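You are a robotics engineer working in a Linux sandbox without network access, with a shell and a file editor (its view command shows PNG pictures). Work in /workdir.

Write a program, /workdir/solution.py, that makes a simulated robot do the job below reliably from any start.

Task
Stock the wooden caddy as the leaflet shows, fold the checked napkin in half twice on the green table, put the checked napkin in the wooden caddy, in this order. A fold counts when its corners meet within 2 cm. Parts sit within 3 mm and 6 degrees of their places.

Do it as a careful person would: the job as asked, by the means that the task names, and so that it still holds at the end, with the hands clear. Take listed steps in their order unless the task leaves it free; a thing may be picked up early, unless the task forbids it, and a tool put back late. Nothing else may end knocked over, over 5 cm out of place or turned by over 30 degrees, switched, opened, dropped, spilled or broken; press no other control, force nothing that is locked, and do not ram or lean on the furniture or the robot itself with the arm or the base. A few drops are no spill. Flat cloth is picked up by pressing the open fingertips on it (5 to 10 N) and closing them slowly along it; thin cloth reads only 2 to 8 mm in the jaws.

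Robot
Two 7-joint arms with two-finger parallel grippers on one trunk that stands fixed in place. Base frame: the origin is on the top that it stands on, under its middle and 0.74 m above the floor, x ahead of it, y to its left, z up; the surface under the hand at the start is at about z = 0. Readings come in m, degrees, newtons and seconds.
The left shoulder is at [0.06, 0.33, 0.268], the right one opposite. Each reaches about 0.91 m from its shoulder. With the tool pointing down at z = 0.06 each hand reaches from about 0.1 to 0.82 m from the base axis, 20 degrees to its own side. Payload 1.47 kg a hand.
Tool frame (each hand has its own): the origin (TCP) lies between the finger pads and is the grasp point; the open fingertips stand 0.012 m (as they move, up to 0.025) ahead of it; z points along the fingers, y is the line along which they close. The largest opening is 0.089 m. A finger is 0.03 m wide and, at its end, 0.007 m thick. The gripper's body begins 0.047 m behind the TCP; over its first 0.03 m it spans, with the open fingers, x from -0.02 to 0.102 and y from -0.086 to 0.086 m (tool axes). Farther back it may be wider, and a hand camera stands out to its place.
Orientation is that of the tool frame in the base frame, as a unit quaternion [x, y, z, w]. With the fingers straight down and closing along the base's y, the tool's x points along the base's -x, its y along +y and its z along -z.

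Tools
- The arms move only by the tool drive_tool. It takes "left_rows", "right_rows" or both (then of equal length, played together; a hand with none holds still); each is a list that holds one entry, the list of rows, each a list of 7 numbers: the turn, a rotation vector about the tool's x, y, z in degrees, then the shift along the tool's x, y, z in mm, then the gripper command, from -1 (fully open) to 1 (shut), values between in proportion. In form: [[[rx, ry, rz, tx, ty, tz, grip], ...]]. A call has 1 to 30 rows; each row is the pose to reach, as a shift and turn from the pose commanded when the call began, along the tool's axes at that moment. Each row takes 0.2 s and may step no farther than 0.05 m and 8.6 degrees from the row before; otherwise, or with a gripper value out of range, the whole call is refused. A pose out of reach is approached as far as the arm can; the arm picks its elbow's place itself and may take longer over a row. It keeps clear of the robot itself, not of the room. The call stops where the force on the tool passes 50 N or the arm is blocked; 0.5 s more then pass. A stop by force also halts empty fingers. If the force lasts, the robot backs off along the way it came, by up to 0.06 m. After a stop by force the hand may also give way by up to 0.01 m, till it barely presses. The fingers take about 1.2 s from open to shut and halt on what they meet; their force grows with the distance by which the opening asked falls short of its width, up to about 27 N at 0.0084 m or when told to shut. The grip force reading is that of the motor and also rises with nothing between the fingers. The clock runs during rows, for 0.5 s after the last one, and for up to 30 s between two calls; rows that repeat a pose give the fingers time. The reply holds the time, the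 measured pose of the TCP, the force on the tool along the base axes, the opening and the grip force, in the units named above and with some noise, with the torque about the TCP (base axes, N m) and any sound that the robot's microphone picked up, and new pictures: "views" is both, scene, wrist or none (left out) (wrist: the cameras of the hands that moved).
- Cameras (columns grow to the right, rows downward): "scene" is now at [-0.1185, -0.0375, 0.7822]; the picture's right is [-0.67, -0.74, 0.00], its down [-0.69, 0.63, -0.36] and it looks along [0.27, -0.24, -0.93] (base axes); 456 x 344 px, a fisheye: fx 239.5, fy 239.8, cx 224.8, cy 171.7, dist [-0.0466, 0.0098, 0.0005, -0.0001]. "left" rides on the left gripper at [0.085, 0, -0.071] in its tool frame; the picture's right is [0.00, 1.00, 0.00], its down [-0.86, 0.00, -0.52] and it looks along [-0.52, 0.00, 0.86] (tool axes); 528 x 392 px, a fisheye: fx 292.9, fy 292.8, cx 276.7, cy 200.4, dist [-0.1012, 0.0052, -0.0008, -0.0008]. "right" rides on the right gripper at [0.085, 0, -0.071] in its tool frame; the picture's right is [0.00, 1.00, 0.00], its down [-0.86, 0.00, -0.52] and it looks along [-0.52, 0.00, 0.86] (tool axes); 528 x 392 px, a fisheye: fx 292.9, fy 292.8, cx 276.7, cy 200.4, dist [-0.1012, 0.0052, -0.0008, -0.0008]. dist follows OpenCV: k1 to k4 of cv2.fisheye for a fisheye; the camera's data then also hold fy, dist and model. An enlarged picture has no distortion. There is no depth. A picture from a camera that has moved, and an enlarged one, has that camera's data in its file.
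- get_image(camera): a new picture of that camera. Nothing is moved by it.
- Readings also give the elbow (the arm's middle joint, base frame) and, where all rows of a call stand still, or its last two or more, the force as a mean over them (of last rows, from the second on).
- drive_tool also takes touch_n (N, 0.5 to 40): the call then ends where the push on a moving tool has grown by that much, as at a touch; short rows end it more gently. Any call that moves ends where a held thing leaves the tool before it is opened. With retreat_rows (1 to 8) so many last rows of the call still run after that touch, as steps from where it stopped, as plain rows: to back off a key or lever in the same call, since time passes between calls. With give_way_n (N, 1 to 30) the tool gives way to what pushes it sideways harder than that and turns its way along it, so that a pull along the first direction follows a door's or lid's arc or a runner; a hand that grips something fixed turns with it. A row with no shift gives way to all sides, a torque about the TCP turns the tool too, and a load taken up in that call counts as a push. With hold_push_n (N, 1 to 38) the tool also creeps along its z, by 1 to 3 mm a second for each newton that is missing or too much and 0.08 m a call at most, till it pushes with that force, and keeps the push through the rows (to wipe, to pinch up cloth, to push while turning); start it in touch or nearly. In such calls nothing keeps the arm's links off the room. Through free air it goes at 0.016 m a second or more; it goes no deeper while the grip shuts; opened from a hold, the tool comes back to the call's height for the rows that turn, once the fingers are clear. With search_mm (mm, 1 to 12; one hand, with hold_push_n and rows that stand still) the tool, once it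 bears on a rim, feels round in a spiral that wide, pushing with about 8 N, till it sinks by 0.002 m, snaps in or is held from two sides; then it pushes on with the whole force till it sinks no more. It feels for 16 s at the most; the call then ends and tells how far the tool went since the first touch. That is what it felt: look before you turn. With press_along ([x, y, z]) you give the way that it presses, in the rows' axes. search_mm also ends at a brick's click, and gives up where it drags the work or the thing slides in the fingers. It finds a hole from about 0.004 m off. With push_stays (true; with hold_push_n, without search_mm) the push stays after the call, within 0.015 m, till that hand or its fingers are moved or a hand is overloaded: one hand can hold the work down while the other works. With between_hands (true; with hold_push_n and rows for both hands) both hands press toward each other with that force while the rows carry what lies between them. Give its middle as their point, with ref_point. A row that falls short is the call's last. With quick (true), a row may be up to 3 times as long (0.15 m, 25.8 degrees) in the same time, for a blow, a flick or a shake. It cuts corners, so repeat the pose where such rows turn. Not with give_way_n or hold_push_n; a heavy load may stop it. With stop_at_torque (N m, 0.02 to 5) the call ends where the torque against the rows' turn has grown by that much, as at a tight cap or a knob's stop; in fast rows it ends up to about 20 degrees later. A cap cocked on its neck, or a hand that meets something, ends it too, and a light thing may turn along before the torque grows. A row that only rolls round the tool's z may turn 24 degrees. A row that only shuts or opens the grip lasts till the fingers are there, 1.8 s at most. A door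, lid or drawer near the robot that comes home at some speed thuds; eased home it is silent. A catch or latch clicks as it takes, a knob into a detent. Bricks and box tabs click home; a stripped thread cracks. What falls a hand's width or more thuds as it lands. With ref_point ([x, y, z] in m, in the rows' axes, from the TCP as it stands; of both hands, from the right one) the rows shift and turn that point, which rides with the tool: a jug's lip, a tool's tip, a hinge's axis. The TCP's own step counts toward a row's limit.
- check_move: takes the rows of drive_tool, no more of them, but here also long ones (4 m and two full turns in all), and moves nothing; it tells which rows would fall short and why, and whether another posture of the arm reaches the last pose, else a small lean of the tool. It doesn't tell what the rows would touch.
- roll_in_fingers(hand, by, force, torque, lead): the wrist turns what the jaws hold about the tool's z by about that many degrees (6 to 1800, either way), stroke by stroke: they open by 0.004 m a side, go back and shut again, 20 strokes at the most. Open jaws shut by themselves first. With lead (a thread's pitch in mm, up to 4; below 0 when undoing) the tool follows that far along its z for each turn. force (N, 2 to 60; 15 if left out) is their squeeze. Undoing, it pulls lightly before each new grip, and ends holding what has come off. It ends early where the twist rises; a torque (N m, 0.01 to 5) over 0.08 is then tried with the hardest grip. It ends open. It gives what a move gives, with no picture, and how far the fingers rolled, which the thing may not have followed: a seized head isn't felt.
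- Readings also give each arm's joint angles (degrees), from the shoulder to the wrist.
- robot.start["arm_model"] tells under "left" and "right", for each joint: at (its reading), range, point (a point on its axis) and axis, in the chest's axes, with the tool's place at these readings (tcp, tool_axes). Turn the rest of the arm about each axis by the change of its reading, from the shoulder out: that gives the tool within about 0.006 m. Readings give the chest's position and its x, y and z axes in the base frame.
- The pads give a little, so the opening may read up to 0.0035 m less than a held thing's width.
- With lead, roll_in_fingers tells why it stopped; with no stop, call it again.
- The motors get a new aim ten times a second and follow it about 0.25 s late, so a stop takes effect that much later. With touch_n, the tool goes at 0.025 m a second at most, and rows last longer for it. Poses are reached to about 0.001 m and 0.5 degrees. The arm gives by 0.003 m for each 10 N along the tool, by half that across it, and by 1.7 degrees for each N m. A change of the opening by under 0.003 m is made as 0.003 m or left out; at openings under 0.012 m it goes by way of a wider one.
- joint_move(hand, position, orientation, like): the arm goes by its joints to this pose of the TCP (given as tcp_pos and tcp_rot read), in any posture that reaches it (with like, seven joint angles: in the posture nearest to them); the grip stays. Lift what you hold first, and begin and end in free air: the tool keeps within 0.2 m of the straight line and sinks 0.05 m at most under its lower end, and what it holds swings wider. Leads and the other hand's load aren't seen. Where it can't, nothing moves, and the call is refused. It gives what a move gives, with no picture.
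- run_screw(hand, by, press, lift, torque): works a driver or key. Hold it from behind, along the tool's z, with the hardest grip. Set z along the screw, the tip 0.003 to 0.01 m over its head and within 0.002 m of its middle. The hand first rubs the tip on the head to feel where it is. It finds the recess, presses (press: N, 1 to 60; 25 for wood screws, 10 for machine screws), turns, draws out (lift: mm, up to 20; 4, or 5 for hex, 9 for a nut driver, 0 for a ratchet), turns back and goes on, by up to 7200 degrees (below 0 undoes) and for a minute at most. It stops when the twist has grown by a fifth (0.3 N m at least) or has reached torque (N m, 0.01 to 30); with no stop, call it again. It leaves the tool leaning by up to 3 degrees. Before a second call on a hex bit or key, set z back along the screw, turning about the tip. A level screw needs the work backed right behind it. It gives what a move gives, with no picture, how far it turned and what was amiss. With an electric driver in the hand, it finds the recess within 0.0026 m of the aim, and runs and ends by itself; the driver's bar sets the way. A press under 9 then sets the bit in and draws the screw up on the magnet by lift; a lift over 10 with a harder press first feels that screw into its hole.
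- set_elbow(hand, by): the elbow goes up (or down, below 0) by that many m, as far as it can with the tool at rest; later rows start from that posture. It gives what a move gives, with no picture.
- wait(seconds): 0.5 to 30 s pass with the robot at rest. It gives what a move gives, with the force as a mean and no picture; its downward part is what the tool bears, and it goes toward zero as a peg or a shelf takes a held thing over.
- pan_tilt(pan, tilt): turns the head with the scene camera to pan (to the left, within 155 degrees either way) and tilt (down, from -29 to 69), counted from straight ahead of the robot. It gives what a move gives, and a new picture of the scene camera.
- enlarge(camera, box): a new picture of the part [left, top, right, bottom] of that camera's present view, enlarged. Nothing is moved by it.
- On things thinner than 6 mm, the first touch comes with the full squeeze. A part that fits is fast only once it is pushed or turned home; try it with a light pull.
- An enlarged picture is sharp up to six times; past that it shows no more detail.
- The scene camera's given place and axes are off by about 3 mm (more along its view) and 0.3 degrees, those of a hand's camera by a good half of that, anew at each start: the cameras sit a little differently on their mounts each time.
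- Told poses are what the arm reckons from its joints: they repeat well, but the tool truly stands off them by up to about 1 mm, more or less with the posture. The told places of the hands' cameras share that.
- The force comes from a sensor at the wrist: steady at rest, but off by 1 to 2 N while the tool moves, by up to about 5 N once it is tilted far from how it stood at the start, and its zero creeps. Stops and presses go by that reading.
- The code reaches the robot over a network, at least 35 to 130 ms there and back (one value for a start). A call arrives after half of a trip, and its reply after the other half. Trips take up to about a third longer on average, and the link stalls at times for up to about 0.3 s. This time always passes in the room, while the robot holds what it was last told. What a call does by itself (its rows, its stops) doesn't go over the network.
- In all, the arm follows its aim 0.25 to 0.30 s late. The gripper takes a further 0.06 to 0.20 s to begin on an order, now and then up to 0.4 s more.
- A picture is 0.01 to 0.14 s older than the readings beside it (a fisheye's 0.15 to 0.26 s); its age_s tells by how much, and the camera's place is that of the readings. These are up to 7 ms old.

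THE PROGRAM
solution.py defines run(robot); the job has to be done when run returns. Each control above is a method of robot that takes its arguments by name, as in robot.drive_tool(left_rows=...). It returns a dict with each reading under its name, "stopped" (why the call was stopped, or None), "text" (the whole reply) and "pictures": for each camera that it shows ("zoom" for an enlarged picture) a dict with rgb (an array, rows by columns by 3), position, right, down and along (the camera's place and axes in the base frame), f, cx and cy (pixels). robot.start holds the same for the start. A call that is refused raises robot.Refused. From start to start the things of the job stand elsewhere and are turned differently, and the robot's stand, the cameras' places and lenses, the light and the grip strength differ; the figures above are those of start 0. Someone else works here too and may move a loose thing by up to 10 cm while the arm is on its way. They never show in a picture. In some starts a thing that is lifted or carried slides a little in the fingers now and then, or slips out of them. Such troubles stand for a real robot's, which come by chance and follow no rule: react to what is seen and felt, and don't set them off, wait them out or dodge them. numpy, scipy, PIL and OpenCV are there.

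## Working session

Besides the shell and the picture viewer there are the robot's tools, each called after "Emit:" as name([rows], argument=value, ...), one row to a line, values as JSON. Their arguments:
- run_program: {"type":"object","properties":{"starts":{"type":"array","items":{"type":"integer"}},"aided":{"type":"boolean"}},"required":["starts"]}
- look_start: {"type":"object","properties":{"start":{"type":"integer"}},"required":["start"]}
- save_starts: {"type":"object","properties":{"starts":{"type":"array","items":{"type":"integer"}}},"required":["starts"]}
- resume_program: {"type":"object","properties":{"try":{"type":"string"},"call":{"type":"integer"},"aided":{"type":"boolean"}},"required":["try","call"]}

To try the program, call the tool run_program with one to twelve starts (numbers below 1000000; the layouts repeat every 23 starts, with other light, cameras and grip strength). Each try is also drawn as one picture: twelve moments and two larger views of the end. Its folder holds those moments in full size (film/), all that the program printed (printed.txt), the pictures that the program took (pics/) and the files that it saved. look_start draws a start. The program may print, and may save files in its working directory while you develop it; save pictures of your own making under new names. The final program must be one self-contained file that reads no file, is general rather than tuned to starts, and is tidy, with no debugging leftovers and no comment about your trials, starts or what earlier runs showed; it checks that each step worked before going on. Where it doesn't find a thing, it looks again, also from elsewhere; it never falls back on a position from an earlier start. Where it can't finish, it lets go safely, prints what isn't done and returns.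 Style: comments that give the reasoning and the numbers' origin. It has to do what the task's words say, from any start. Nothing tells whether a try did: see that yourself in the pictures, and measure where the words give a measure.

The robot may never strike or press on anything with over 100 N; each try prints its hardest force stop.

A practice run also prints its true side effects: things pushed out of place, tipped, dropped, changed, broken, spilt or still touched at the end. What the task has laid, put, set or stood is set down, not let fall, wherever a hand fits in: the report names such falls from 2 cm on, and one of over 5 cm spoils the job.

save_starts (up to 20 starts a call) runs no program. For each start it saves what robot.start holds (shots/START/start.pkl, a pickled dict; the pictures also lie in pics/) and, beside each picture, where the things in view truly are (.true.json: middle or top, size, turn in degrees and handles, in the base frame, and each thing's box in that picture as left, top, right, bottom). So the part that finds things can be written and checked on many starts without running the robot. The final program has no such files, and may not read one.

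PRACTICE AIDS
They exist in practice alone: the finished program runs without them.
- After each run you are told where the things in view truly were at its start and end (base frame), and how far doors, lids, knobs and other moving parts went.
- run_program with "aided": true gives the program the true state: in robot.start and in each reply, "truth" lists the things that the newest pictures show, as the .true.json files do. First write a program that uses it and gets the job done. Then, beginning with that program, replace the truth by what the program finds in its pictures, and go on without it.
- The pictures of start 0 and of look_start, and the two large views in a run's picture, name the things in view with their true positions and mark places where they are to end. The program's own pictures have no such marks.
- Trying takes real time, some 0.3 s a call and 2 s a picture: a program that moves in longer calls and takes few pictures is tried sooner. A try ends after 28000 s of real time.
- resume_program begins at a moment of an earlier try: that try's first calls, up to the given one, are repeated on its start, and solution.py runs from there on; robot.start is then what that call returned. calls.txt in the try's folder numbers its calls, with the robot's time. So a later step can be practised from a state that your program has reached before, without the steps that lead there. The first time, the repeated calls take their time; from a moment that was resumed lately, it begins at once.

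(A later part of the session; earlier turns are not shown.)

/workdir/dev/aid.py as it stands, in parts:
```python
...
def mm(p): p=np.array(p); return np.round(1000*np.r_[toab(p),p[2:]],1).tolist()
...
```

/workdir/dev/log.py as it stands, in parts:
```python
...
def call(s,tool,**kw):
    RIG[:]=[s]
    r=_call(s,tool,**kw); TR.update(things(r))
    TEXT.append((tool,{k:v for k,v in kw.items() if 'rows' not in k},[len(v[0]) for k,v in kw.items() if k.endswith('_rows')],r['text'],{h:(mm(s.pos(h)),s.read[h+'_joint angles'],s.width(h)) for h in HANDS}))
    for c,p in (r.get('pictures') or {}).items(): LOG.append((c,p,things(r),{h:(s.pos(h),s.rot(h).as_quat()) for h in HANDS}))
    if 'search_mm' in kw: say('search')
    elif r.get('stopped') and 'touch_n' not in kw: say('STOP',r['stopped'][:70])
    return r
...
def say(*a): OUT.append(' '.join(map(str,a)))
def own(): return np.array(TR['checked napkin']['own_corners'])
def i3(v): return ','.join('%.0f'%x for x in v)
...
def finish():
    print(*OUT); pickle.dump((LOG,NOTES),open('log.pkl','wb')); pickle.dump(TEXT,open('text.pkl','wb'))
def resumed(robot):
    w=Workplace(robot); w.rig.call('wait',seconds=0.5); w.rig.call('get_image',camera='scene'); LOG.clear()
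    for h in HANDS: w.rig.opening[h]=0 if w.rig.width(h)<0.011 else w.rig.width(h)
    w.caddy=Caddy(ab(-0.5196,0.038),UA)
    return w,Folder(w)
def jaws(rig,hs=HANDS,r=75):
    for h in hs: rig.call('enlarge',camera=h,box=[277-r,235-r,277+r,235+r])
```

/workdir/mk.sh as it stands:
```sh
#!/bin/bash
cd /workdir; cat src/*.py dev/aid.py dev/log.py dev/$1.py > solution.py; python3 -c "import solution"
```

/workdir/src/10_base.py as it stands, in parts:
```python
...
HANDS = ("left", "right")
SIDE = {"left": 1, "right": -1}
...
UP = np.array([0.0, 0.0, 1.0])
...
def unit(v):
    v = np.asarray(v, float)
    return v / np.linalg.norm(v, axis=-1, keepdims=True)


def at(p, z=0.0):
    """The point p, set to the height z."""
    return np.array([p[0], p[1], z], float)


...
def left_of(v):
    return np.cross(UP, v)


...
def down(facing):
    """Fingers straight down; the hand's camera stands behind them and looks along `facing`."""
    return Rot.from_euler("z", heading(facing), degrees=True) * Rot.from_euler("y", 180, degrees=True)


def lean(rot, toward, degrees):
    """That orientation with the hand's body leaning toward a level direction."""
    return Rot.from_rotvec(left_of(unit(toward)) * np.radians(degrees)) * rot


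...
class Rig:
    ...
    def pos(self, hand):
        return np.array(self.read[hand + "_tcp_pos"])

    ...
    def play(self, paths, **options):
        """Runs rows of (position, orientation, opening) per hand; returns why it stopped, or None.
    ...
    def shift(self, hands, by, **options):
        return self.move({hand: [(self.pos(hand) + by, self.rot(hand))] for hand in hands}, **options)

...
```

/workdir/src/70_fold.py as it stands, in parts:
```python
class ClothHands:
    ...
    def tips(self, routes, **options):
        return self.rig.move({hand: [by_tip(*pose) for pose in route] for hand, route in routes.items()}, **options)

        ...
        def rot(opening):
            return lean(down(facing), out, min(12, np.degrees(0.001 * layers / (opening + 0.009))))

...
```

```bash
cd /workdir && cat src/20_view.py src/30_caddy.py src/60_cloth.py
```

```text
# ---------------------------------------------------------------------------
# Pictures
# ---------------------------------------------------------------------------
class View:
    """A picture with its camera's place and lens."""

    def __init__(self, picture):
        self.lens = picture
        self.eye = np.array(picture["position"], float)
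        self.axes = np.array([picture[key] for key in ("right", "down", "along")], float)
        # Tone = (log red/green, log blue/green, log brightness). Light and colour cast only
        # add to it, so tones are told as differences from the green table's.
        self.rgb = cv2.GaussianBlur(np.asarray(picture["rgb"], np.float32), (0, 0), 0.7)
        log = np.log(self.rgb + 4)
        self.tone = np.dstack([log[..., 0] - log[..., 1], log[..., 2] - log[..., 1], log.max(2)])
        # The table is the greenest of the dull surfaces and fills over a tenth of any picture.
        tones = cv2.resize(self.tone, None, fx=1 / 6, fy=1 / 6, interpolation=cv2.INTER_AREA).reshape(-1, 3)
        dull = tones[(np.abs(tones[:, :2]).max(1) < 0.3) & (tones[:, 2] > np.log(25))]
        if len(dull):
            self.tone -= np.median(dull[np.argsort(dull[:, 0] + 0.3 * dull[:, 1])[:len(tones) // 8]], 0)

    def pixels(self, points, mount=None):
        """Where points show; mount is a trial error of the camera (shift, turn) in its own axes."""
        seen = (np.asarray(points) - self.eye) @ self.axes.T
        if mount is not None:
            seen = Rot.from_rotvec(mount[3:]).inv().apply(seen - mount[:3])
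        x, y, z = np.moveaxis(seen, -1, 0)
        lens = self.lens
        if lens.get("model") == "fisheye":
            radius = np.hypot(x, y) + 1e-9
            angle = np.arctan2(radius, z)
            scale = angle * np.polyval([*lens["dist"][::-1], 1], angle ** 2) / radius
        else:
            scale = 1 / np.maximum(z, 1e-6)
        return np.stack([lens["cx"] + lens["f"] * x * scale, lens["cy"] + lens.get("fy", lens["f"]) * y * scale], -1)

    def remount(self, mount):
        self.eye = self.eye + mount[:3] @ self.axes
        self.axes = Rot.from_rotvec(mount[3:]).inv().as_matrix() @ self.axes
        return self

    def sample(self, points, image=None):
        """The tones (or that image's values) at those points, NaN outside the picture."""
        image = self.tone if image is None else image
        uv = self.pixels(points).astype(np.float32)
        flat = uv.reshape(-1, 2)
        padded = np.pad(flat, ((0, -len(flat) % 1024), (0, 0))).reshape(-1, 1024, 2)   # remap wants a short side
        values = cv2.remap(image, padded, None, cv2.INTER_LINEAR, borderValue=(np.nan,) * 4)
        return values.reshape(-1, *image.shape[2:])[:len(flat)].reshape(*uv.shape[:-1], *image.shape[2:])


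class Grid:
    """Square cells on a level plane; columns run along `axis`, rows to its left."""

    def __init__(self, middle, half, cell, axis=(1.0, 0.0, 0.0)):
        self.cell, self.u = cell, np.array(axis, float)
        self.v = left_of(self.u)
        columns, rows = (np.broadcast_to(half, 2) / cell).astype(int)
        self.origin = np.asarray(middle) - cell * (columns * self.u + rows * self.v)
        self.points = self.point(np.stack(np.meshgrid(np.arange(2 * columns + 1), np.arange(2 * rows + 1)), -1))

    def point(self, index):
        """Base-frame point of (column, row)."""
        return self.origin + self.cell * np.asarray(index) @ np.array([self.u, self.v])

    def index(self, point):
        return (np.asarray(point) - self.origin) @ np.array([self.u, self.v]).T / self.cell


def across(view, points, tangents):
    """Unit normals of an outline as the camera sees it: square to the line of sight and the outline."""
    return unit(np.cross(tangents, points - view.eye))


def edge_profiles(view, points, normals, reach, contrast):
    """How strong an edge lies at each offset along the normals; `contrast` rates a step in tone.

    The step is taken over 3 pixels, about the blur of these cameras."""
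    half = 1.5 * np.linalg.norm(points.mean(0) - view.eye) / view.lens["f"]
    offsets = np.arange(-reach, reach + 1e-9, half / 4)
    line = points[:, None] + offsets[:, None] * normals[:, None]
    inner, outer = (view.sample(line + side * half * normals[:, None]) for side in (-1, 1))
    return offsets, np.nan_to_num(contrast(outer - inner))


def best_shift(outlines, shifts):
    """Of the trial shifts, the one that lays the outlines (profiles, normals) on the most edges; and its score."""
    scores = np.mean([np.mean([np.interp(shifts @ normal, offsets, row, 0, 0) for normal, row in zip(normals, rows)], 0)
                      for (offsets, rows), normals in outlines], 0)
    return shifts[np.argmax(scores)], scores.max()


def lattice(*steps):
    """All sums of one vector from each of the lists."""
    total = np.zeros((1, 3))
    for vectors in steps:
        total = (total[:, None] + np.asarray(vectors)).reshape(-1, 3)
    return total


def span(axis, reach, count):
    return np.linspace(-reach, reach, count)[:, None] * np.asarray(axis, float)


def level_shifts(reach, count):
    return lattice(span([1, 0, 0], reach, count), span([0, 1, 0], reach, count))


# ---------------------------------------------------------------------------
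# The caddy: a row of seven holes in a block, and a tray beside it (measured on the thing)
# ---------------------------------------------------------------------------
HOLES, PITCH, HOLE_RADIUS = 7, 0.040, 0.016
BLOCK_TOP, HOLE_FLOOR = 0.030, 0.008
TRAY_FROM_ROW = 0.161                       # middle of the tray's floor from the row of holes
TRAY_SIZE, TRAY_FLOOR = (0.270, 0.232), 0.006
WOOD = np.array([0.36, -0.29])              # its colour, as a tone


class Caddy:
    """Pose of the caddy: `middle` of the row of holes, and `along` the row from the first hole to the last.

    Seen from the tray, the first hole is on the left; so the tray lies to the right of `along`."""

    def __init__(self, middle, along):
        self.middle, self.along = at(middle, BLOCK_TOP), unit(at(along))
        self.front = -left_of(self.along)
        self.tray = at(self.middle + TRAY_FROM_ROW * self.front, TRAY_FLOOR)

    def hole(self, number):
        return self.middle + (number - (HOLES - 1) / 2) * PITCH * self.along

    def fitted(self, centres):
        """The pose that fits the measured holes {number: centre}; fewer than three leave its turn as it is."""
        numbers, points = np.array(list(centres)), np.array(list(centres.values()))
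        along = self.along if len(centres) < 3 else unit((numbers - numbers.mean()) @ points)
        return Caddy(points.mean(0) - (numbers.mean() - (HOLES - 1) / 2) * PITCH * along, along)


def woodness(tones):
    return np.exp(-np.sum((tones[..., :2] - WOOD) ** 2, -1) / 0.22 ** 2)


def search_caddy(view, grid, first=0, roughly=None):
    """Looks over the grid for the row of holes that are still empty, from number `first` on.

    A hole is a dark disc ringed by wood. `roughly` is the row's direction to within 60 degrees."""
    tones = view.sample(grid.points)
    wood = np.nan_to_num(woodness(tones)).astype(np.float32)
    light = np.nan_to_num(tones[..., 2], nan=-1)
    count = int(0.022 / grid.cell)
    radius = grid.cell * np.hypot(*np.mgrid[-count:count + 1, -count:count + 1])

    def mean(image, inner, outer):
        kernel = ((radius >= inner) & (radius < outer)).astype(np.float32)
        return cv2.filter2D(image, -1, kernel / kernel.sum())

    dark = np.clip((mean(light, 0.017, 0.022) - mean(light, 0, 0.014)) * mean(wood, 0.017, 0.022), 0, 0.5)
    dark = dark + 1e-3 * cv2.GaussianBlur(dark, (0, 0), 3)          # no ties on the clipped tops
    peaks = np.argwhere((dark == cv2.dilate(dark, np.ones((9, 9)))) & (dark > 0.12))[:, ::-1]

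    def read(image, points):
        index = np.clip(np.rint(grid.index(points)).astype(int), 0, np.array(image.shape[::-1]) - 1)
        return image[index[..., 1], index[..., 0]]

    best, found = 0.1, None
    turns = range(0, 360) if roughly is None else heading(roughly) + np.array(sorted(range(-60, 61), key=abs))
    for peak in grid.point(peaks):
        for along in map(way, turns):
            caddy = Caddy(peak + ((HOLES - 1) / 2 - first) * PITCH * along, along)
            darkness = read(dark, caddy.hole(np.arange(first, HOLES)[:, None]))
            # The weakest hole counts most: a row taken one hole off has one on bare wood.
            score = min(darkness.min() * 2, darkness.mean())
            if score > best and read(wood, caddy.tray + span(along, 0.1, 9)).mean() > 0.3:
                best, found = score, caddy
    return found


def measure_holes(view, caddy, first=0):
    """Centres {number: point} of the empty holes that show clearly within half a pitch of where they should be."""
    radial = np.array([way(angle) for angle in np.arange(0, 360, 7.5)])

    def snap(centres, reach):
        outlines = []
        for centre in centres:
            rim = centre + HOLE_RADIUS * radial
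            normals = across(view, rim, -left_of(radial))
            outlines.append((edge_profiles(view, rim, normals, 1.5 * reach, lambda step: np.tanh(step[..., 2] / 0.6)),
                             normals))
        return best_shift(outlines, level_shifts(reach, 39))

    # Only steep views count: a slanting one turns an error in height into a level one.
    steep = [n for n in range(first, HOLES) if unit(view.eye - caddy.hole(n))[2] > 0.75]
    common = snap([caddy.hole(n) for n in steep], 0.019)[0] if steep else 0
    centres = {}
    for number in steep:
        centre = caddy.hole(number) + common
        shift, strength = snap([centre], 0.003)
        if strength > 0.35 and not np.isnan(view.sample(centre + shift + 1.2 * HOLE_RADIUS * radial)).any():
            centres[number] = centre + shift
    return centres


def fit_mount(sightings, caddy):
    """The hand camera's error on its mount, from the holes seen with the hand facing opposite ways.

    sightings: (view, centres). The error turns with the hand and the caddy doesn't, which parts them."""
    def misfit(guess):
        mount, trial = guess[:6], Caddy(caddy.middle + [*guess[6:8], 0], way(heading(caddy.along) + guess[8]))
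        pixels = [view.pixels([trial.hole(n) for n in centres], mount) - view.pixels(list(centres.values()))
                  for view, centres in sightings]
        # Weights: 0.3 px for a hole; the data sheet's 2 mm and 0.2 degrees for the mount.
        return np.r_[np.concatenate(pixels).ravel() / 0.3, mount[:3] / 0.002, mount[3:] / np.radians(0.2)]

    return least_squares(misfit, np.zeros(9), x_scale=[0.001] * 8 + [0.1]).x[:6]


# ---------------------------------------------------------------------------
# The napkin in pictures
# ---------------------------------------------------------------------------
NAPKIN, CHECK = 0.33, 0.0165           # its side and that of one check, measured on it
STRIPES = [(0, 0), (0, 1), (1, 0), (1, 1)]


def shades(view):
    """The picture as 0 for the ground and 2, 3, 4 for white, pink and red checks.

    Redness tells them apart in any shade; wood is as red as pink but yellower."""
    redness, blueness = view.tone[..., 0], view.tone[..., 1]
    cloth = np.clip((blueness + 0.12 * redness + 0.09) / 0.04, 0, 1)
    return (np.interp(redness, [0.06, 0.21, 0.4, 0.72], [0, 2, 3, 4]) * cloth).astype(np.float32)


def largest_outline(grid, mask):
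    """Outline of the mask's largest patch, as points; none if it is empty."""
    outlines = cv2.findContours(mask.astype(np.uint8), cv2.RETR_EXTERNAL, cv2.CHAIN_APPROX_NONE)[0]
    return grid.point(max(outlines, key=cv2.contourArea)[:, 0]) if outlines else np.zeros((0, 3))


def napkin_outline(view, grid):
    """The napkin's outline, or None. Even in a heap it is over 0.1 m across, and part of it is red."""
    shade = np.nan_to_num(view.sample(grid.points, shades(view)))
    near_red = cv2.dilate((shade > 3.5).astype(np.uint8), np.ones((int(4 * CHECK / grid.cell),) * 2))
    mask = cv2.medianBlur((shade > 1).astype(np.uint8), 5) & near_red
    outline = largest_outline(grid, mask)
    return outline if len(outline) and cv2.contourArea(outline[:, :2].astype(np.float32)) > 0.01 else None


def table_edge(view, napkin):
    """A point on the table's edge beyond the napkin, and the way out there."""
    grid = Grid(at(napkin), 0.5, 0.004)
    tones = view.sample(grid.points)
    green = (np.abs(np.nan_to_num(tones[..., :2], nan=1)).max(-1) < 0.07).astype(np.uint8)
    outline = largest_outline(grid, cv2.medianBlur(green, 7))
    best, edge = 40, None                                   # at least 40 cells of straight edge
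    for out in map(way, heading(napkin) + np.arange(-80, 80, 0.5)):
        far = outline @ out
        points = outline[far > far.max() - 0.008]
        # The picture's own border is no edge: there has to be floor in sight beyond it.
        points = points[view.sample(points + 0.04 * out)[:, 2] > -1.5]
        if len(points) > best:
            best, edge = len(points), points
    if edge is None:
        return None
    out = left_of(np.linalg.svd(edge - edge.mean(0), full_matrices=False)[2][0])
    return edge.mean(0), out * np.sign(out @ edge.mean(0))


class Corner:
    """A corner of the napkin: the cloth lies between the hems `first` and `second`, which is to its left.

    stripes tells for each hem whether a red stripe runs along it. With an even number of
    checks a side, opposite hems differ in that."""

    def __init__(self, point, first, stripes, misfit):
        self.point, self.first, self.second = point, first, left_of(first)
        self.stripes, self.misfit = stripes, misfit

    def inside(self, by):
        return self.point + by * (self.first + self.second)


def search_corners(view, around, reach, turns, checks, cell, stripes=STRIPES, rim=0.009):
    """Lays the pattern of a flat corner, so many checks long and with a rim of ground, on the picture.

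    Returns the places where it fits best, the best first."""
    shade = shades(view)
    margin = int(rim / cell)
    ticks = cell * np.arange(-margin, int(checks * CHECK / cell))
    x, y = np.meshgrid(ticks, ticks)
    patterns = [cv2.blur(np.where((x < 0) | (y < 0), 0, 2 + (y // CHECK + first) % 2 + (x // CHECK + second) % 2)
                         .astype(np.float32), (3, 3)) for first, second in stripes]
    found = []
    for first in map(way, turns):
        grid = Grid(around + ticks.mean() * (first + left_of(first)), reach + np.ptp(ticks) / 2 + cell, cell, first)
        image = np.nan_to_num(view.sample(grid.points, shade), nan=2)
        for kind, pattern in zip(stripes, patterns):
            misfit = cv2.matchTemplate(image, pattern, cv2.TM_SQDIFF) / pattern.size
            lowest = (misfit == cv2.erode(misfit, np.ones((15, 15)))) & (misfit <= max(0.5, misfit.min()))
            found += [Corner(grid.point([column + margin - 0.5, row + margin - 0.5]), first, kind, misfit[row, column])
                      for row, column in np.argwhere(lowest)]
    corners = []
    for corner in sorted(found, key=lambda each: each.misfit):
        if all(apart(corner.point, other.point) > 0.03 for other in corners):
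            corners.append(corner)
    return corners


def measure_corner(view, point, first, reach, checks=3, turn=24, **options):
    """The corner near that point and direction: first roughly, then finely."""
    rough = search_corners(view, point, reach, heading(first) + np.arange(-turn, turn + 1, 4), checks, 0.0015, **options)[0]
    options["stripes"] = [rough.stripes]
    return search_corners(view, rough.point, 0.003, heading(rough.first) + np.arange(-3, 4), checks, 0.0006, **options)[0]


def hem_near(view, spot, out):
    """Where the cloth ends, going out through the spot; None if that isn't within 25 mm."""
    steps = np.arange(-0.025, 0.025, 0.0005)
    strip = spot + steps[:, None, None] * out + span(left_of(out), 0.006, 5)
    cloth = np.flatnonzero((view.sample(strip, shades(view)) > 1).mean(1) > 0.5)
    return spot + steps[cloth[-1]] * out if len(cloth) and cloth[-1] < len(steps) - 6 else None
```

```bash
cd /workdir && cat src/40_bottles.py src/50_stock.py
```

```text
# ---------------------------------------------------------------------------
# The bottles and shakers
# ---------------------------------------------------------------------------
RADIUS = 0.015
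BOARD_TOP = 0.008
BODY_SPOTS = 15        # spots at which a body's tone is read: five heights by three sides
# Profiles as (height, radius), measured in a side view.
BOTTLE = 0.001 * np.array([(1.5, 14.6), (10, 15), (20, 15), (30, 15), (40, 15), (50, 15), (61, 15), (65, 14.2),
                           (71, 11.4), (77.5, 8.8), (85, 8.8), (92.7, 8.8)])
SHAKER = 0.001 * np.array([(1.5, 14.6), (10, 15), (20, 15), (30, 15), (40, 15), (50, 15), (61, 15), (65, 13.7),
                           (71, 13.5), (75, 11.4), (78, 7.5)])


class Kind:
    """One of the things to stock, with its tone and by how much light and gloss change its colour."""

    def __init__(self, name, profile, tone, spread):
        self.name, self.profile, self.tone = name, profile, np.array(tone)
        self.spread = np.array([spread, spread, 0.55])

    def likeness(self, tones, parts=3):
        """0 to 1; with parts=2 brightness is left out."""
        return np.nan_to_num(np.exp(-np.sum(((tones - self.tone) / self.spread)[..., :parts] ** 2, -1)))


# The leaflet's steps, which fill the holes from left to right as the caddy's labels say too.
LEAFLET = [Kind("salt", SHAKER, (0.09, 0.06, 0.3), 0.12), Kind("pepper", SHAKER, (0.08, 0.11, -0.95), 0.16),
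           Kind("hot sauce", BOTTLE, (0.9, -0.02, 0.0), 0.35), Kind("mild sauce", BOTTLE, (-0.26, -0.35, -0.3), 0.25),
           Kind("smoky sauce", BOTTLE, (0.59, -0.4, 0.27), 0.25), Kind("ranch", BOTTLE, (-0.17, 0.39, -0.15), 0.22),
           Kind("lime juice", BOTTLE, (0.18, -0.85, 0.1), 0.4)]


def silhouette(view, profile, foot, axis=UP):
    """Points of a bottle's outline with their normals, and spots on its near side, then on its top."""
    eye = view.eye - foot
    height = eye @ axis
    far = np.linalg.norm(eye - height * axis) + 1e-9
    near = unit(eye - height * axis + 1e-9 * view.axes[0])
    side = np.cross(axis, near)
    # Candidates lie on the profile's circles, among them where the sight grazes the body.
    graze = np.arccos(min(RADIUS / far, 0.9))
    turn = np.r_[np.linspace(-graze, graze, 9)[:-1], np.linspace(graze, 2 * np.pi - graze, 11)[:-1]]
    radial = np.tile(np.outer(np.cos(turn), near) + np.outer(np.sin(turn), side), (len(profile), 1))
    levels, radii = np.repeat(profile, len(turn), 0).T
    points = radii[:, None] * radial + levels[:, None] * axis
    # One is on the outline if the line of sight through it cuts none of the circles.
    rays = points - eye
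    cuts = eye + rays[:, None] * ((profile[:, 0] - height) / (levels[:, None] - height + 1e-9))[..., None]
    off_axis = np.linalg.norm(cuts - profile[:, :1] * axis, axis=-1)
    normals = across(view, foot + points, np.cross(axis, radial))
    normals *= np.sign(np.sum(normals * radial, 1))[:, None]
    clear = off_axis > profile[:, 1] - 0.0002
    keep = clear.all(1)
    if profile is SHAKER:                   # the seam under the steel top is its plainest line
        keep |= (levels == SHAKER[7, 0]) & clear[:, 8:].all(1)
    body = lattice(np.linspace(0.008, 0.056, 5)[:, None] * axis,
                   [RADIUS * (np.cos(a) * near + np.sin(a) * side) for a in (-0.6, 0, 0.6)])
    top = lattice([profile[-1, 0] * axis], span(near, 0.007, 5), span(side, 0.007, 5))
    return foot + points[keep], normals[keep], foot + np.r_[body, top]


def step_size(step):
    """0 to 1 for a step in tone; shading changes brightness more readily than colour."""
    return np.tanh(np.linalg.norm(step * [1, 1, 0.6], axis=-1) / 0.25)


def rate(view, kinds, points, normals, body):
    """For poses on the leading axes: how well an outline of each kind's colour stands out there."""
    inside, outside = (view.sample(points + side * 0.003 * normals) for side in (-1, 1))
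    edges = np.nan_to_num(step_size(inside - outside)).mean(-1)
    shown = view.sample(body)
    tone = np.median(shown[..., :BODY_SPOTS, :], -2)
    # The shakers have little colour to go by, but their steel tops glint.
    glint = np.clip(np.nan_to_num(shown[..., BODY_SPOTS:, 2]).max(-1) / 0.7, 0.4, 1)
    return np.stack([edges * np.sqrt(kind.likeness(tone)) * kind.likeness(inside, 2).mean(-1)
                     * (glint if kind.profile is SHAKER else 1) for kind in kinds])


def search_bottles(view, kinds, around, reach):
    """The best place {kind: (foot, rating)} for each kind, standing within reach of a point.

    The outline depends only on the distance from under the camera, so it is made once a ring."""
    below, places, ratings = at(view.eye, BOARD_TOP), [], []
    for far in np.arange(max(0.005, apart(around, below) - reach), apart(around, below) + reach, 0.003):
        turns = Rot.from_euler("z", np.arange(0, 2 * np.pi, 0.003 / far)).as_matrix()
        turns = turns[np.linalg.norm((below + turns[:, :, 0] * far - around)[:, :2], axis=1) < reach]
        rating = np.zeros((len(kinds), len(turns)))
        for profile in (BOTTLE, SHAKER):
            alike = [i for i, kind in enumerate(kinds) if kind.profile is profile]
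            if alike and len(turns):
                points, normals, body = silhouette(view, profile, below + [far, 0, 0])
                points, normals, body = (part @ turns.transpose(0, 2, 1)
                                         for part in (points - below, normals, body - below))
                rating[alike] = rate(view, [kinds[i] for i in alike], below + points, normals, below + body)
        places.append(below + turns[:, :, 0] * far)
        ratings.append(rating)
    places, ratings = np.concatenate(places), np.concatenate(ratings, 1)
    return {kind: (places[np.argmax(rating)], rating.max()) for kind, rating in zip(kinds, ratings)}


def snap_bottle(views, kind, foot):
    """Lays a standing bottle's outline on the edges in views from above and aslant; returns its foot.

    The two directions together tell the height, which is that of one of the surfaces it can stand on."""
    fits = []
    for height, odds in ((0.0, 1.0), (BOARD_TOP, 1.15), (BLOCK_TOP, 1.0)):    # in doubt it is still on the board
        spot = at(foot, height)
        for reach in (0.007, 0.0012):
            parts = []
            for view in views:
                points, normals, _ = silhouette(view, kind.profile, spot)
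                parts.append((edge_profiles(view, points, normals, 1.5 * reach, step_size), normals))
            shift, strength = best_shift(parts, level_shifts(reach, 17))
            spot = spot + shift
        fits.append((odds * strength, spot))
    return max(fits, key=lambda fit: fit[0])[1]


def held_foot(view, kind, tcp, rot):
    """Where the held bottle's foot is, in tool axes. A bottle that slides goes down and may lean sideways."""
    sideways, fingers = rot.apply([[0, 1, 0], [0, 0, 1]])
    fits = []
    for depth in np.arange(0.048, 0.1, 0.001):
        points, normals, _ = silhouette(view, kind.profile, tcp + depth * fingers, -fingers)
        level = depth - (points - tcp) @ fingers
        # The foot and the top show; between them the fingers hide the outline.
        foot, top = level < 0.015, (level > 0.063) & (np.abs(normals @ fingers) > 0.3)
        (shift, foot_score), (_, top_score) = (
            best_shift([(edge_profiles(view, points[part], normals[part], 0.004, step_size), normals[part])],
                       span(sideways, 0.003, 13)) for part in (foot, top))
        colour = kind.likeness(view.sample(points[foot] + shift - 0.004 * normals[foot])).mean()
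        fits.append((foot_score * np.sqrt(colour) + top_score, shift @ sideways, depth))
    return np.array([0, *max(fits)[1:]])


class Workplace:
    """What the steps share: the arms, the cameras and where the caddy was last seen."""

    # Out of the head camera's way and over free table, clear of the leaflet's height (0.265 m) on the right.
    PARK = {"left": np.array([0.36, 0.30, 0.24]), "right": np.array([0.42, -0.36, 0.34])}
    HEAD_POSES = [(0, 69), (-50, 60), (50, 60), (-100, 60), (100, 60)]      # the first covers both arms' reach

    def __init__(self, robot):
        self.rig = Rig(robot)
        self.mount = {hand: np.zeros(6) for hand in HANDS}
        self.caddy = None

    def look(self, hand):
        return View(self.rig.call("get_image", camera=hand)["pictures"][hand]).remount(self.mount[hand])

    def look_with_head(self, pan, tilt):
        self.rig.call("pan_tilt", pan=pan, tilt=tilt)
        self.rig.call("wait", seconds=0.5)                  # pictures lag, and the head has to be at rest
        return View(self.rig.call("get_image", camera="scene")["pictures"]["scene"])

    def unfold_arms(self):
        """From any posture into the elbow-up one. A joint move may sag by 5 cm, so it starts high."""
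        self.rig.move({hand: [(at(self.rig.pos(hand), 0.38), self.rig.rot(hand))] for hand in HANDS})
        for hand in HANDS:
            self.rig.swing(hand, at(self.PARK[hand], 0.38), way(180))

    def park(self):
        """Straight up first, till the fingertips clear the bottles."""
        rig = self.rig
        rig.move({hand: [(at(rig.pos(hand), max(0.16, rig.pos(hand)[2])), down(rig.facing(hand))),
                         (self.PARK[hand], down(way(180)))] for hand in HANDS})

    def find_caddy(self, first=0):
        """Finds the caddy by its empty holes, to about a centimetre."""
        roughly = self.caddy and self.caddy.along
        reach = Grid([0.35, 0, BLOCK_TOP], (0.55, 0.8), 0.002)
        views = chain(map(self.look, HANDS[::-1] if self.caddy else ()),
                      (self.look_with_head(*pose) for pose in self.HEAD_POSES), map(self.look, HANDS))
        for view in views:
            caddy = search_caddy(view, reach, first, roughly)
            if caddy:
                self.caddy = caddy
                return
        raise Trouble("I can't find the caddy's holes")


class Stocker:
    """Puts the seven things in their holes with the hand on the caddy's side."""

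    GRIP = 0.056           # TCP above the foot: the gripper's body then clears the 0.101 m tall neighbours
    HOVER = 0.16           # open fingertips pass over the bottles
    CARRY = 0.205          # a held bottle passes over them even after sliding by 4 cm
    SURVEY = 0.28

    def __init__(self, place):
        self.place, self.rig = place, place.rig
        self.hand = "right" if place.caddy.middle[1] < 0 else "left"
        self.standing = {}                                  # kind: foot, of those not yet stocked

    @property
    def facing(self):
        """The camera then stands over the empty holes, and the fingers close across the row."""
        return -self.place.caddy.along

    def view_from(self, pos, facing=None, **options):
        self.rig.go(self.hand, pos, down(self.facing if facing is None else facing), rest=2, **options)
        return self.place.look(self.hand)

    def calibrate(self):
        """The holes leave 1 mm of play, less than the hand camera's error; so that is measured first."""
        place = self.place
        for _ in range(3):
            spot, sightings = at(place.caddy.middle, 0.22), []
            for facing in (-self.facing, self.facing):
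                self.rig.swing(self.hand, at(spot, 0.28), facing)
                view = self.view_from(spot, facing)
                sightings.append((view, measure_holes(view, place.caddy)))
            if all(len(centres) >= 3 for _, centres in sightings):
                place.mount[self.hand] = fit_mount(sightings, place.caddy)
                place.caddy = place.caddy.fitted({**sightings[0][1], **sightings[1][1]})
                return
            self.rig.go(self.hand, place.PARK[self.hand])
            place.find_caddy()
        raise Trouble("I can't see the caddy's holes from close by")

    def survey(self, kind, attempt):
        """Looks from above for all that is still to stock, around the caddy until `kind` shows."""
        caddy = self.place.caddy
        todo = LEAFLET[LEAFLET.index(kind):]
        spots = [caddy.tray + far * caddy.along + side * caddy.front
                 for far in (-0.2, -0.1, 0.05, 0.2) for side in (-0.04, 0.08)]
        for spot in np.roll(spots, -attempt, 0):
            if 0.25 < apart(spot, SHOULDER[self.hand]) < 0.7:
                self.rig.go(self.hand, at(self.rig.pos(self.hand), self.SURVEY))
                found = search_bottles(self.view_from(at(spot, self.SURVEY)), todo, spot, 0.24)
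                self.standing = {each: foot for each, (foot, rating) in found.items() if rating > 0.25}
                if kind in self.standing:
                    return

    def grip_facing(self, kind):
        """A turn of the hand at which the open fingers, 5 cm to each side with their links, have room."""
        foot = self.standing[kind]
        others = np.array([at(p - foot) for each, p in self.standing.items() if each is not kind] + [[1, 1, 0]])

        def room(facing):
            return np.hypot(others @ facing, np.maximum(np.abs(others @ left_of(facing)) - 0.045, 0)).min()

        facings = [way(heading(self.facing) + turn) for turn in (0, 20, -20, 40, -40, 60, -60, 80, -80, 100, -100)]
        return max((f for f in facings if abs(self.rig.wrist_angle(self.hand, foot, f)) < 165),
                   key=lambda facing: min(room(facing), 0.03))

    def locate(self, kind):
        """Ends with the open hand over the thing, just seen there; returns its foot."""
        for attempt in range(8):
            if kind not in self.standing:
                self.survey(kind, attempt)
                if kind not in self.standing:
                    break
            guess, facing = self.standing[kind], self.grip_facing(kind)
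            over = at(guess, self.HOVER)
            views = [self.view_from(over + ahead * facing, facing, opening=0.055) for ahead in (0.06, 0)]
            foot, rating = search_bottles(views[1], [kind], guess, 0.04)[kind]
            if rating < 0.28:
                del self.standing[kind]
                continue
            self.standing[kind] = foot = snap_bottle(views, kind, foot)
            if apart(foot, guess) < 0.012:                  # else it has been moved, maybe between the views
                return foot
        raise Trouble(f"I can't find the {kind.name} standing anywhere")

    def holds(self):
        """Body or, after a slide, shoulder."""
        return 0.014 < self.rig.width(self.hand) < 0.034

    def pick(self, kind):
        rig, hand = self.rig, self.hand
        foot = self.locate(kind)
        rig.go(hand, at(foot, self.HOVER - 0.02))
        rig.go(hand, foot + self.GRIP * UP, touch_n=6)
        if rig.pos(hand)[2] < foot[2] + self.GRIP + 0.004:  # nothing was in the fingers' way
            rig.stay(hand, opening=0)
            if self.holds() and not rig.go(hand, at(foot, self.CARRY)) and self.holds():
                return True
        self.withdraw()
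        return False

    def withdraw(self):
        self.rig.stay(self.hand, opening=0.048)
        self.rig.go(self.hand, at(self.rig.pos(self.hand), max(self.HOVER, self.rig.pos(self.hand)[2])))

    def insert(self, kind, number):
        """Sets the held thing down on the floor of its hole; False if it left the hand on the way."""
        place, rig, hand = self.place, self.rig, self.hand
        for _ in range(6):
            rig.go(hand, at(rig.pos(hand), self.CARRY))
            view = self.view_from(at(place.caddy.hole(number), self.CARRY))
            if not self.holds():
                return False
            centres = measure_holes(view, place.caddy, number)
            if number not in centres:
                rig.go(hand, at(place.caddy.middle, self.SURVEY), rest=2)
                place.find_caddy(number)
                continue
            place.caddy = place.caddy.fitted(centres)
            foot = held_foot(view, kind, rig.pos(hand), rig.rot(hand))
            rot = down(self.facing)
            seat = at(place.caddy.hole(number), HOLE_FLOOR) - rot.apply(foot)
            # The second, short move takes out what the first leaves over.
            rig.go(hand, at(seat, 0.14), rot)
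            rig.go(hand, at(seat, 0.135), rot)
            rig.go(hand, seat - 0.007 * UP, rot, touch_n=5)
            halfway = seat[2] + (BLOCK_TOP - HOLE_FLOOR) / 2
            if self.holds() and rig.pos(hand)[2] > halfway:             # it stands on the rim
                rig.stay(hand, 3, hold_push_n=5, search_mm=4)
            if self.holds() and rig.pos(hand)[2] < halfway:
                return True
        raise Trouble(f"the {kind.name} won't go into its hole")

    def stands_in_hole(self, kind, number):
        """From above, its top hides the hole's wooden floor, and the caddy is still where it was."""
        caddy = self.place.caddy
        hole = caddy.hole(number)
        view = self.view_from(at(hole, self.CARRY) + 0.05 * self.facing)
        top = view.sample(at(hole, HOLE_FLOOR + kind.profile[-1, 0]) + level_shifts(0.004, 5))
        block = view.sample(hole + lattice(span(caddy.front, 0.018, 2), span(caddy.along, 0.015, 2)))
        note('stands', woodness(top).mean(), woodness(block).mean(), len(measure_holes(view, caddy, number + 1)))
        return woodness(top).mean() < 0.3 < woodness(block).mean() and (
            number == HOLES - 1 or number + 1 in measure_holes(view, caddy, number + 1))

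    def stock(self, kind, number):
        for _ in range(6):
            if self.pick(kind):
                seated = self.insert(kind, number)
                self.withdraw()
                del self.standing[kind]
                if seated and self.stands_in_hole(kind, number):
                    return
        raise Trouble(f"I can't get the {kind.name} into its hole")
```

```bash
cd /workdir && for f in dev/aid.py dev/log.py dev/e4.py dev/e5.py dev/e6.py dev/x.py tmp/l.py tmp/s.py tmp/z.py tmp/x.py; do echo "#### $f"; cat $f; done; ls runs | tail -12; ls runs/029_start31
```

```text
#### dev/aid.py

def ab(a,b,z=0.0): return np.array([(b-a)*0.70711,(a+b)*0.70711,z])
def toab(p): p=np.array(p); return np.stack([(p[...,1]-p[...,0])*0.70711,(p[...,0]+p[...,1])*0.70711],-1)
UA=ab(1,0); UB=ab(0,1)
NAMES=['white shaker','black shaker','red sauce bottle','green sauce bottle','orange sauce bottle','ranch bottle','lime juice bottle']
def things(r):
    t=r.get('truth'); t=t.get('things',[]) if isinstance(t,dict) else t or []
    return {x['name']:x for x in t if 'centre' in x or 'own_corners' in x}
def mm(p): p=np.array(p); return np.round(1000*np.r_[toab(p),p[2:]],1).tolist()
NOTES=[]
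def note(tag,*v): NOTES.append((tag,v))
TUNE={}
def T(k,d): return TUNE.get(k,d)
def stage(tag): pass
#### dev/log.py
import pickle,traceback
LOG=[]; TR={}; RIG=[]; OUT=[]; TEXT=[]
_call=Rig.call
def call(s,tool,**kw):
    RIG[:]=[s]
    r=_call(s,tool,**kw); TR.update(things(r))
    TEXT.append((tool,{k:v for k,v in kw.items() if 'rows' not in k},[len(v[0]) for k,v in kw.items() if k.endswith('_rows')],r['text'],{h:(mm(s.pos(h)),s.read[h+'_joint angles'],s.width(h)) for h in HANDS}))
    for c,p in (r.get('pictures') or {}).items(): LOG.append((c,p,things(r),{h:(s.pos(h),s.rot(h).as_quat()) for h in HANDS}))
    if 'search_mm' in kw: say('search')
    elif r.get('stopped') and 'touch_n' not in kw: say('STOP',r['stopped'][:70])
    return r
Rig.call=call
def say(*a): OUT.append(' '.join(map(str,a)))
def own(): return np.array(TR['checked napkin']['own_corners'])
def i3(v): return ','.join('%.0f'%x for x in v)
def err(p):
    if 'checked napkin' not in TR: return i3(mm(p)[:2])
    return p
def note(tag,*v):
    NOTES.append((tag,v,len(LOG)))
    aided='checked napkin' in TR
    if tag=='pinch': say(f'{v[0][0]}w{v[1]*1000:.1f}')
    elif tag=='hem': say(f'hem{v[1]}')
    elif tag=='width': say(f'D{v[0]*1000:.0f}')
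    elif tag=='corner' and aided: 
        C=own(); c=C[np.argmin(np.linalg.norm(C-v[1],axis=1))]; say(f'c{v[0][0]}({i3(mm(v[3]-c)[:2])} {v[2]:.2f} {v[4]:.2f})')
    elif tag in('free','top') and aided:
        k={('free','left'):0,('free','right'):1,('top','left'):3,('top','right'):2}[tag,v[0]]; say(f'{tag}{k}({i3(mm(v[1]-own()[k])[:2])} {v[2]:.2f})')
    elif tag in ('corners','stands'): pass
    else: say(tag,*v)
def stage(tag):
    if 'checked napkin' not in TR: return
    RIG[0].call('get_image',camera='scene'); C=own(); NOTES.append((tag,C,len(LOG)))
    g=max(np.linalg.norm(C[i]-C[j]) for i in range(4) for j in range(i))
    if g>0.1: say(f'\n {tag} 3-0 {i3(mm(C[3]-C[0]))} 2-1 {i3(mm(C[2]-C[1]))} |')
    else: say(f'\n {tag} '+' '.join(f'{k}-1 {i3(mm(C[k]-C[1]))}' for k in (2,3,0))+f' MAX {1000*g:.0f} |')
def finish():
    print(*OUT); pickle.dump((LOG,NOTES),open('log.pkl','wb')); pickle.dump(TEXT,open('text.pkl','wb'))
def resumed(robot):
    w=Workplace(robot); w.rig.call('wait',seconds=0.5); w.rig.call('get_image',camera='scene'); LOG.clear()
    for h in HANDS: w.rig.opening[h]=0 if w.rig.width(h)<0.011 else w.rig.width(h)
    w.caddy=Caddy(ab(-0.5196,0.038),UA)
    return w,Folder(w)
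def jaws(rig,hs=HANDS,r=75):
    for h in hs: rig.call('enlarge',camera=h,box=[277-r,235-r,277+r,235+r])
#### dev/e4.py
def run(robot):
    try:
        w=Workplace(robot); w.unfold_arms(); w.find_caddy(); s=Stocker(w); s.calibrate()
        f=Folder(w); f.fold_once(); f.fold_twice(); f.stow()
    except Exception: say(traceback.format_exc()[-600:])
    finish()
#### dev/e5.py
def run(robot):
    w,f=resumed(robot); rig=w.rig; C=own()*[1,1,0]
    side=unit(C[0]-C[1]); out=-left_of(side); hem=(C[0]+C[1])/2; width=0.309
    def to(arc): f.tips({h:[(at(hem+width/2*SIDE[h]*side-(0.04+s)*out,z),lean(down(side),out,t)) for s,z,t in arc] for h in HANDS},step=0.02)
    jaws(rig)
    to([(0.07,0.10,20),(0.025,0.06,40),(0,0.025,40),(0,0.014,40)]); jaws(rig)
    for h in HANDS: rig.stay(h,2,opening=0.012)
    jaws(rig)
    for k in range(3):
        rig.play({h:[(rig.pos(h)+(0.006*UP-rig.rot(h).apply([0,0,0.045]))/3,rig.rot(h),0.03)] for h in HANDS}); jaws(rig)
    stage('fold1'); finish()
#### dev/e6.py
def pinchx(f,hand,hem,out,facing,rise,bite=0.04,gap=0.006,push=8,n=10,pin=1.0,servo=None):
    rig=f.rig; wide=bite+gap
    def rot(o): return lean(down(facing),out,min(12,np.degrees(rise/(o+0.009))))
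    spot=hem+(wide/2-bite)*out
    f.tips({hand:[(at(spot,z),rot(wide)) for z in (0.06,0.018,0.005+rise)]},opening=wide,rest=2)
    F0,T0=rig.force(hand),np.array(rig.read[hand+'_wrist_torque'])
    def cop():
        F=rig.force(hand)-F0; Tq=np.array(rig.read[hand+'_wrist_torque'])-T0
        r=np.array([(-TIP*F[0]-Tq[1])/F[2],(Tq[0]-TIP*F[1])/F[2],0]); return r@out,r@facing,F[2]
    def le(): e=(rig.rot(hand)*rot(wide).inv()).as_rotvec(degrees=True); return e@left_of(out),e@out
    e0=le()
    rig.stay(hand,7,hold_push_n=push); c=cop(); e1=le()
    s=f'{hand[0]} t{rise*1000:.1f} e{e0[0]:.1f}>{e1[0]:.1f},{e1[1]:.1f} cop{c[0]*1000:.0f},{c[1]*1000:.0f} F{c[2]:.1f} z{rig.tip(hand)[2]*1000:.1f}'
    tip,give=rig.tip(hand),rig.rot(hand)*rot(wide).inv()
    rows=[(*by_tip(tip-pin*(wide-o)/2*out,give*rot(o)),o) for o in np.linspace(wide,0.013,n)[1:]]
    rig.play({hand:rows+[(*rows[-1][:2],0)]*2},hold_push_n=push)
    rig.shift([hand],0.008*UP)
    say(s,f'W{rig.width(hand)*1000:.1f}\n'); jaws(rig,[hand],100)
def undo(f,hand,hem,out,facing):
    rig=f.rig
    rig.play({hand:[(rig.pos(hand)+o/2*out,rig.rot(hand),o) for o in [*np.linspace(0.013,0.05,6),0.05,0.05]]})
    rig.shift([hand],0.05*UP)
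def run(robot):
    w,f=resumed(robot); rig=w.rig
    rig.move({h:[(at(rig.pos(h),0.16),down(UA))] for h in HANDS})
    C=own()*[1,1,0]; start=(C[0]+C[3])/2; fw=unit((C[1]+C[2])/2-start); facing=-left_of(fw)
    f.rub('left',start+0.02*(facing+fw),UA,10)
    hems={'left':at(start,0.003)+0.012*facing,'right':at(start,0.003)+0.155*facing}
    wait={'left':ab(0.05,0.45,0.15),'right':ab(-0.3,0.15,0.2)}
    for h in HANDS: rig.go(h,wait[h],down(facing))
    for h in HANDS:
        for kw in VAR:
            f.tips({h:[(at(hems[h],0.08),down(facing))]},opening=0.046,rest=2)
            hem=hem_near(w.look(h),hems[h],-fw)
            if hem is None: say('none'); break
            say(f'{1000*(hem-hems[h])@-fw:.0f}')
            pinchx(f,h,hem,-fw,facing,**kw); undo(f,h,hem,-fw,facing)
        rig.go(h,wait[h])
    stage('end'); finish()
#### dev/x.py
def ok(rig,h,pos,rot,o=0.046):
    b=rig.rot(h).inv(); up=b.apply(pos+[0,0,0.05]-rig.pos(h))
    rows=[[*(b*rot).as_rotvec(degrees=True),*(1000*b.apply(pos-rig.pos(h))),1-2*o/0.089]]
    t=rig.robot.check_move(**{h+'_rows':[[[float(x) for x in r] for r in rows]]})['text']
    return 'short' not in t or 'no row' in t.lower(),t
def run(robot):
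    w,f=resumed(robot); rig=w.rig
    rig.move({h:[(at(rig.pos(h),0.16),down(UA))] for h in HANDS})
    rig.go('right',ab(-0.4,0.15,0.25),down(-UB))
    for fc,name in ((-UB,'-b'),(UA,'+a')):
      rig.go('left',ab(-0.08,0.33,0.1),down(fc))
      print(name,rig.read['left_joint angles'])
      for b in (0.34,0.28):
        s=f' b{b}'
        for la,lb in ((0,0),(5,0),(10,0),(0,12),(8,12)):
            lo,hi=-0.08,0.04
            for _ in range(5):
                m=(lo+hi)/2; g,t=ok(rig,'left',*by_tip(ab(m,b,0),lean(lean(down(fc),UB,lb),UA,la)))
                lo,hi=(m,hi) if g else (lo,m)
            s+=f' {la},{lb}:{lo*1000:.0f}'
        print(s)
    print(t[:400])
    rig.go('left',ab(0,0.5,0.25),down(-UB))
    for fc,name in ((-UB,'-b'),):
      rig.go('right',ab(-0.05,0.25,0.1),down(fc))
      for z in (0,0.12):
        s=f' right z{z}'
        for a in (0,-0.03,-0.08):
            lo,hi=0.25,0.02
            for _ in range(6):
                m=(lo+hi)/2; g,t=ok(rig,'right',*by_tip(ab(a,m,z),down(fc)))
                lo,hi=(m,hi) if g else (lo,m)
            s+=f' a{a}:{lo*1000:.0f}'
        print(s)
#### tmp/l.py
import pickle,glob,sys,cv2,numpy as np
sys.path.insert(0,'/workdir/tmp')
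from mont import mont
np.set_printoptions(precision=2,suppress=True,linewidth=170)
def src(*names):
    return ''.join(open(f).read() for f in sorted(glob.glob('/workdir/src/*.py')))+open('/workdir/dev/aid.py').read()
exec(src())
def logs(pat='runs/02[45]_*'):
    return {f.split('/')[1]:pickle.load(open(f,'rb')) for f in sorted(glob.glob(pat+'/log.pkl'))}
def show(ims,cols=4,scale=1.0,labels=None,out='tmp/a.png'): mont([np.ascontiguousarray(i[...,::-1]) if i.ndim==3 else cv2.cvtColor(i,cv2.COLOR_GRAY2BGR) for i in ims],out,cols,scale,labels)
import json
def load(f):
    c=json.load(open(f[:-4]+'.json')); c['rgb']=cv2.imread(f)[...,::-1].copy(); return c
def get(l,tag,i=0): return [x for x in l if x[0]==tag][i]
#### tmp/s.py
# usage: s.py run cols scale first last : montage of the logged pictures
exec(open('tmp/l.py').read())
LOG,N=pickle.load(open(f'runs/{sys.argv[1]}/log.pkl','rb')); a,b=int(sys.argv[4]),int(sys.argv[5])
idx=[i for i in range(len(LOG))][a:b]
show([LOG[i][1]['rgb'] for i in idx],int(sys.argv[2]),float(sys.argv[3]),[f'{i} {LOG[i][0]} '+' '.join(t for t,v,k in N if k==i+1) for i in idx])
#### tmp/z.py
# montage of zooms of the newest run: rows = hands
exec(open('tmp/l.py').read())
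import os
r=sys.argv[1] if len(sys.argv)>1 and sys.argv[1]!='-' else sorted(os.listdir('runs'))[-1]
LOG,N=pickle.load(open(f'runs/{r}/log.pkl','rb'))
Z=[np.clip(x[1]['rgb']*1.5,0,255).astype(np.uint8) for x in LOG if x[0]=='zoom']; k=int(sys.argv[2]) if len(sys.argv)>2 else 2
Z=sum([Z[i::k] for i in range(k)],[]); n=(len(Z)+k-1)//k
show(Z,n,min(0.8,1900/n/Z[0].shape[1]))
#### tmp/x.py
import pickle,sys,os
r=sys.argv[1] if sys.argv[1]!='-' else sorted(os.listdir('runs'))[-1]
T=pickle.load(open(f'runs/{r}/text.pkl','rb')); a,b=(int(sys.argv[2]),int(sys.argv[3])) if len(sys.argv)>2 else (0,0)
for i,(tool,kw,n,text,H) in enumerate(T):
    L=[l for l in text.split('\n') if not l.startswith(('left_','right_','chest','head','clock','left joints allow','right joints allow','picture','truth','done','scene','zoom','left:','right:'))]
    if a<=i+1<=b or (a==b==0 and any(k in text for k in('short','blocked','limit','thud','reach'))):
        kw.pop('views',0); print(i+1,tool,str(kw)[:50],n,' '.join(f"{h[0]}{[round(x) for x in p]}w{w*1000:.1f}" for h,(p,j,w) in H.items()),' / '.join(L)[:330] if tool=='drive_tool' else '')
027_start43
027_start44
027_start45
027_start46
028_start31
028_start44
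029_start31
029_start44
030_start31
031_start31
032_start31
033_start31
calls.txt
film
film.png
log.pkl
pics
printed.txt
solution.py
```

View /workdir/start0/pics/000_scene.png

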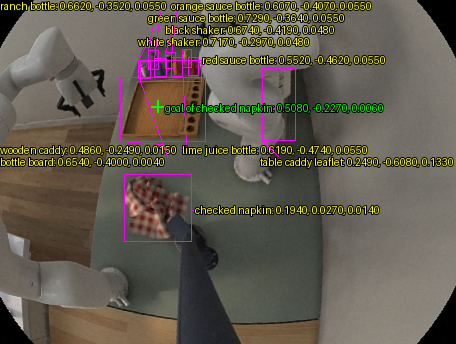

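```bash
cd /workdir && cat > dev/e7.py <<'E'
def gaps(tag):
    RIG[0].call('get_image',camera='scene'); C=own(); say(f'{tag} L{i3(mm(C[3]-C[0]))} R{i3(mm(C[2]-C[1]))} |')
def run(robot):
    w,f=resumed(robot); rig=w.rig; C=own()*[1,1,0]
    side=unit(C[0]-C[1]); out=-left_of(side); hem=(C[0]+C[1])/2; width=0.309
    def to(arc,**k): f.tips({h:[(at(hem+width/2*SIDE[h]*side-(0.04+s)*out,z),lean(down(side),out,t)) for s,z,t in arc] for h in HANDS},**{'step':0.02,**k})
    to([(0.07,0.10,10),(0.025,0.06,20),(0,0.025,20),(0,0.012,20)]); jaws(rig); gaps('held')
    rig.play({h:[(rig.pos(h),rig.rot(h),o) for o in (0.013,0.02,0.03,0.03)] for h in HANDS}); jaws(rig); gaps('o30')
    to([(0,0.02,0)],opening=0.06); jaws(rig); gaps('o60')
    to([(0,0.007,0)],opening=0.06,rest=2); jaws(rig); gaps('low')
    to([(-0.03,0.007,0)],step=0.006); jaws(rig); gaps('half')
    to([(-0.06,0.007,0)],step=0.006); jaws(rig); gaps('swept')
    rig.shift(HANDS,0.05*UP); gaps('up')
    finish()
E
./mk.sh e7
```

```text
(no output)
```

Emit:
resume_program(try="runs/029_start31", call=55, aided=true)

```text
start 31: the program ran to its end; ended at 119 s after 28 calls; force stops 0; side effects: none; picture: runs/034_start31/film.png
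truly, at the start (base frame, m): white shaker middle [0.717, -0.297, 0.048], turned 135.0 degrees; black shaker middle [0.674, -0.419, 0.048], turned 135.0 degrees; red sauce bottle middle [0.552, -0.462, 0.055], turned 135.0 degrees; green sauce bottle middle [0.729, -0.364, 0.055], turned 135.0 degrees; orange sauce bottle middle [0.607, -0.407, 0.055], turned 135.0 degrees; ranch bottle middle [0.662, -0.352, 0.055], turned 135.0 degrees; lime juice bottle middle [0.619, -0.474, 0.055], turned 135.0 degrees; checked napkin middle [0.194, 0.027, 0.014], its own corners [[0.247, 0.031, 0.001], [0.231, -0.055, 0.004], [0.12, -0.092, 0.001], [0.168, 0.155, 0.001]], 35% lying open; green table top [0.214, -0.26, 0.0], turned 135.0 degrees; wooden caddy top [0.508, -0.227, 0.006], turned 135.0 degrees; table caddy leaflet middle [0.309, -0.598, 0.133], turned 115.0 degrees; wooden caddy middle [0.486, -0.249, 0.015], turned 135.0 degrees
truly, at the end (base frame, m): white shaker middle [0.717, -0.297, 0.048], turned 135.0 degrees; green sauce bottle middle [0.729, -0.364, 0.055], turned 135.0 degrees; ranch bottle middle [0.662, -0.352, 0.055], turned 135.0 degrees; checked napkin middle [0.319, 0.075, 0.002], its own corners [[0.255, 0.242, 0.009], [0.492, 0.024, 0.001], [0.498, 0.03, 0.012], [0.245, 0.24, 0.014]], 50% lying open; green table top [0.214, -0.26, 0.0], turned 135.0 degrees; wooden caddy top [0.508, -0.227, 0.006], turned 135.0 degrees; wooden caddy middle [0.486, -0.249, 0.015], turned 135.0 degrees
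held L4,-42,3 R-6,-44,12 | o30 L6,-55,-7 R-2,-50,2 | o60 L6,-55,-7 R-3,-45,1 | low L6,-55,-7 R-3,-45,1 | half L6,-49,-7 R-3,-45,1 | swept L5,-20,10 R-8,-35,1 | up L6,-8,5 R-0,8,11 |
```

```bash
cd /workdir && python3 tmp/z.py - 2
```

```text
(no output)
```

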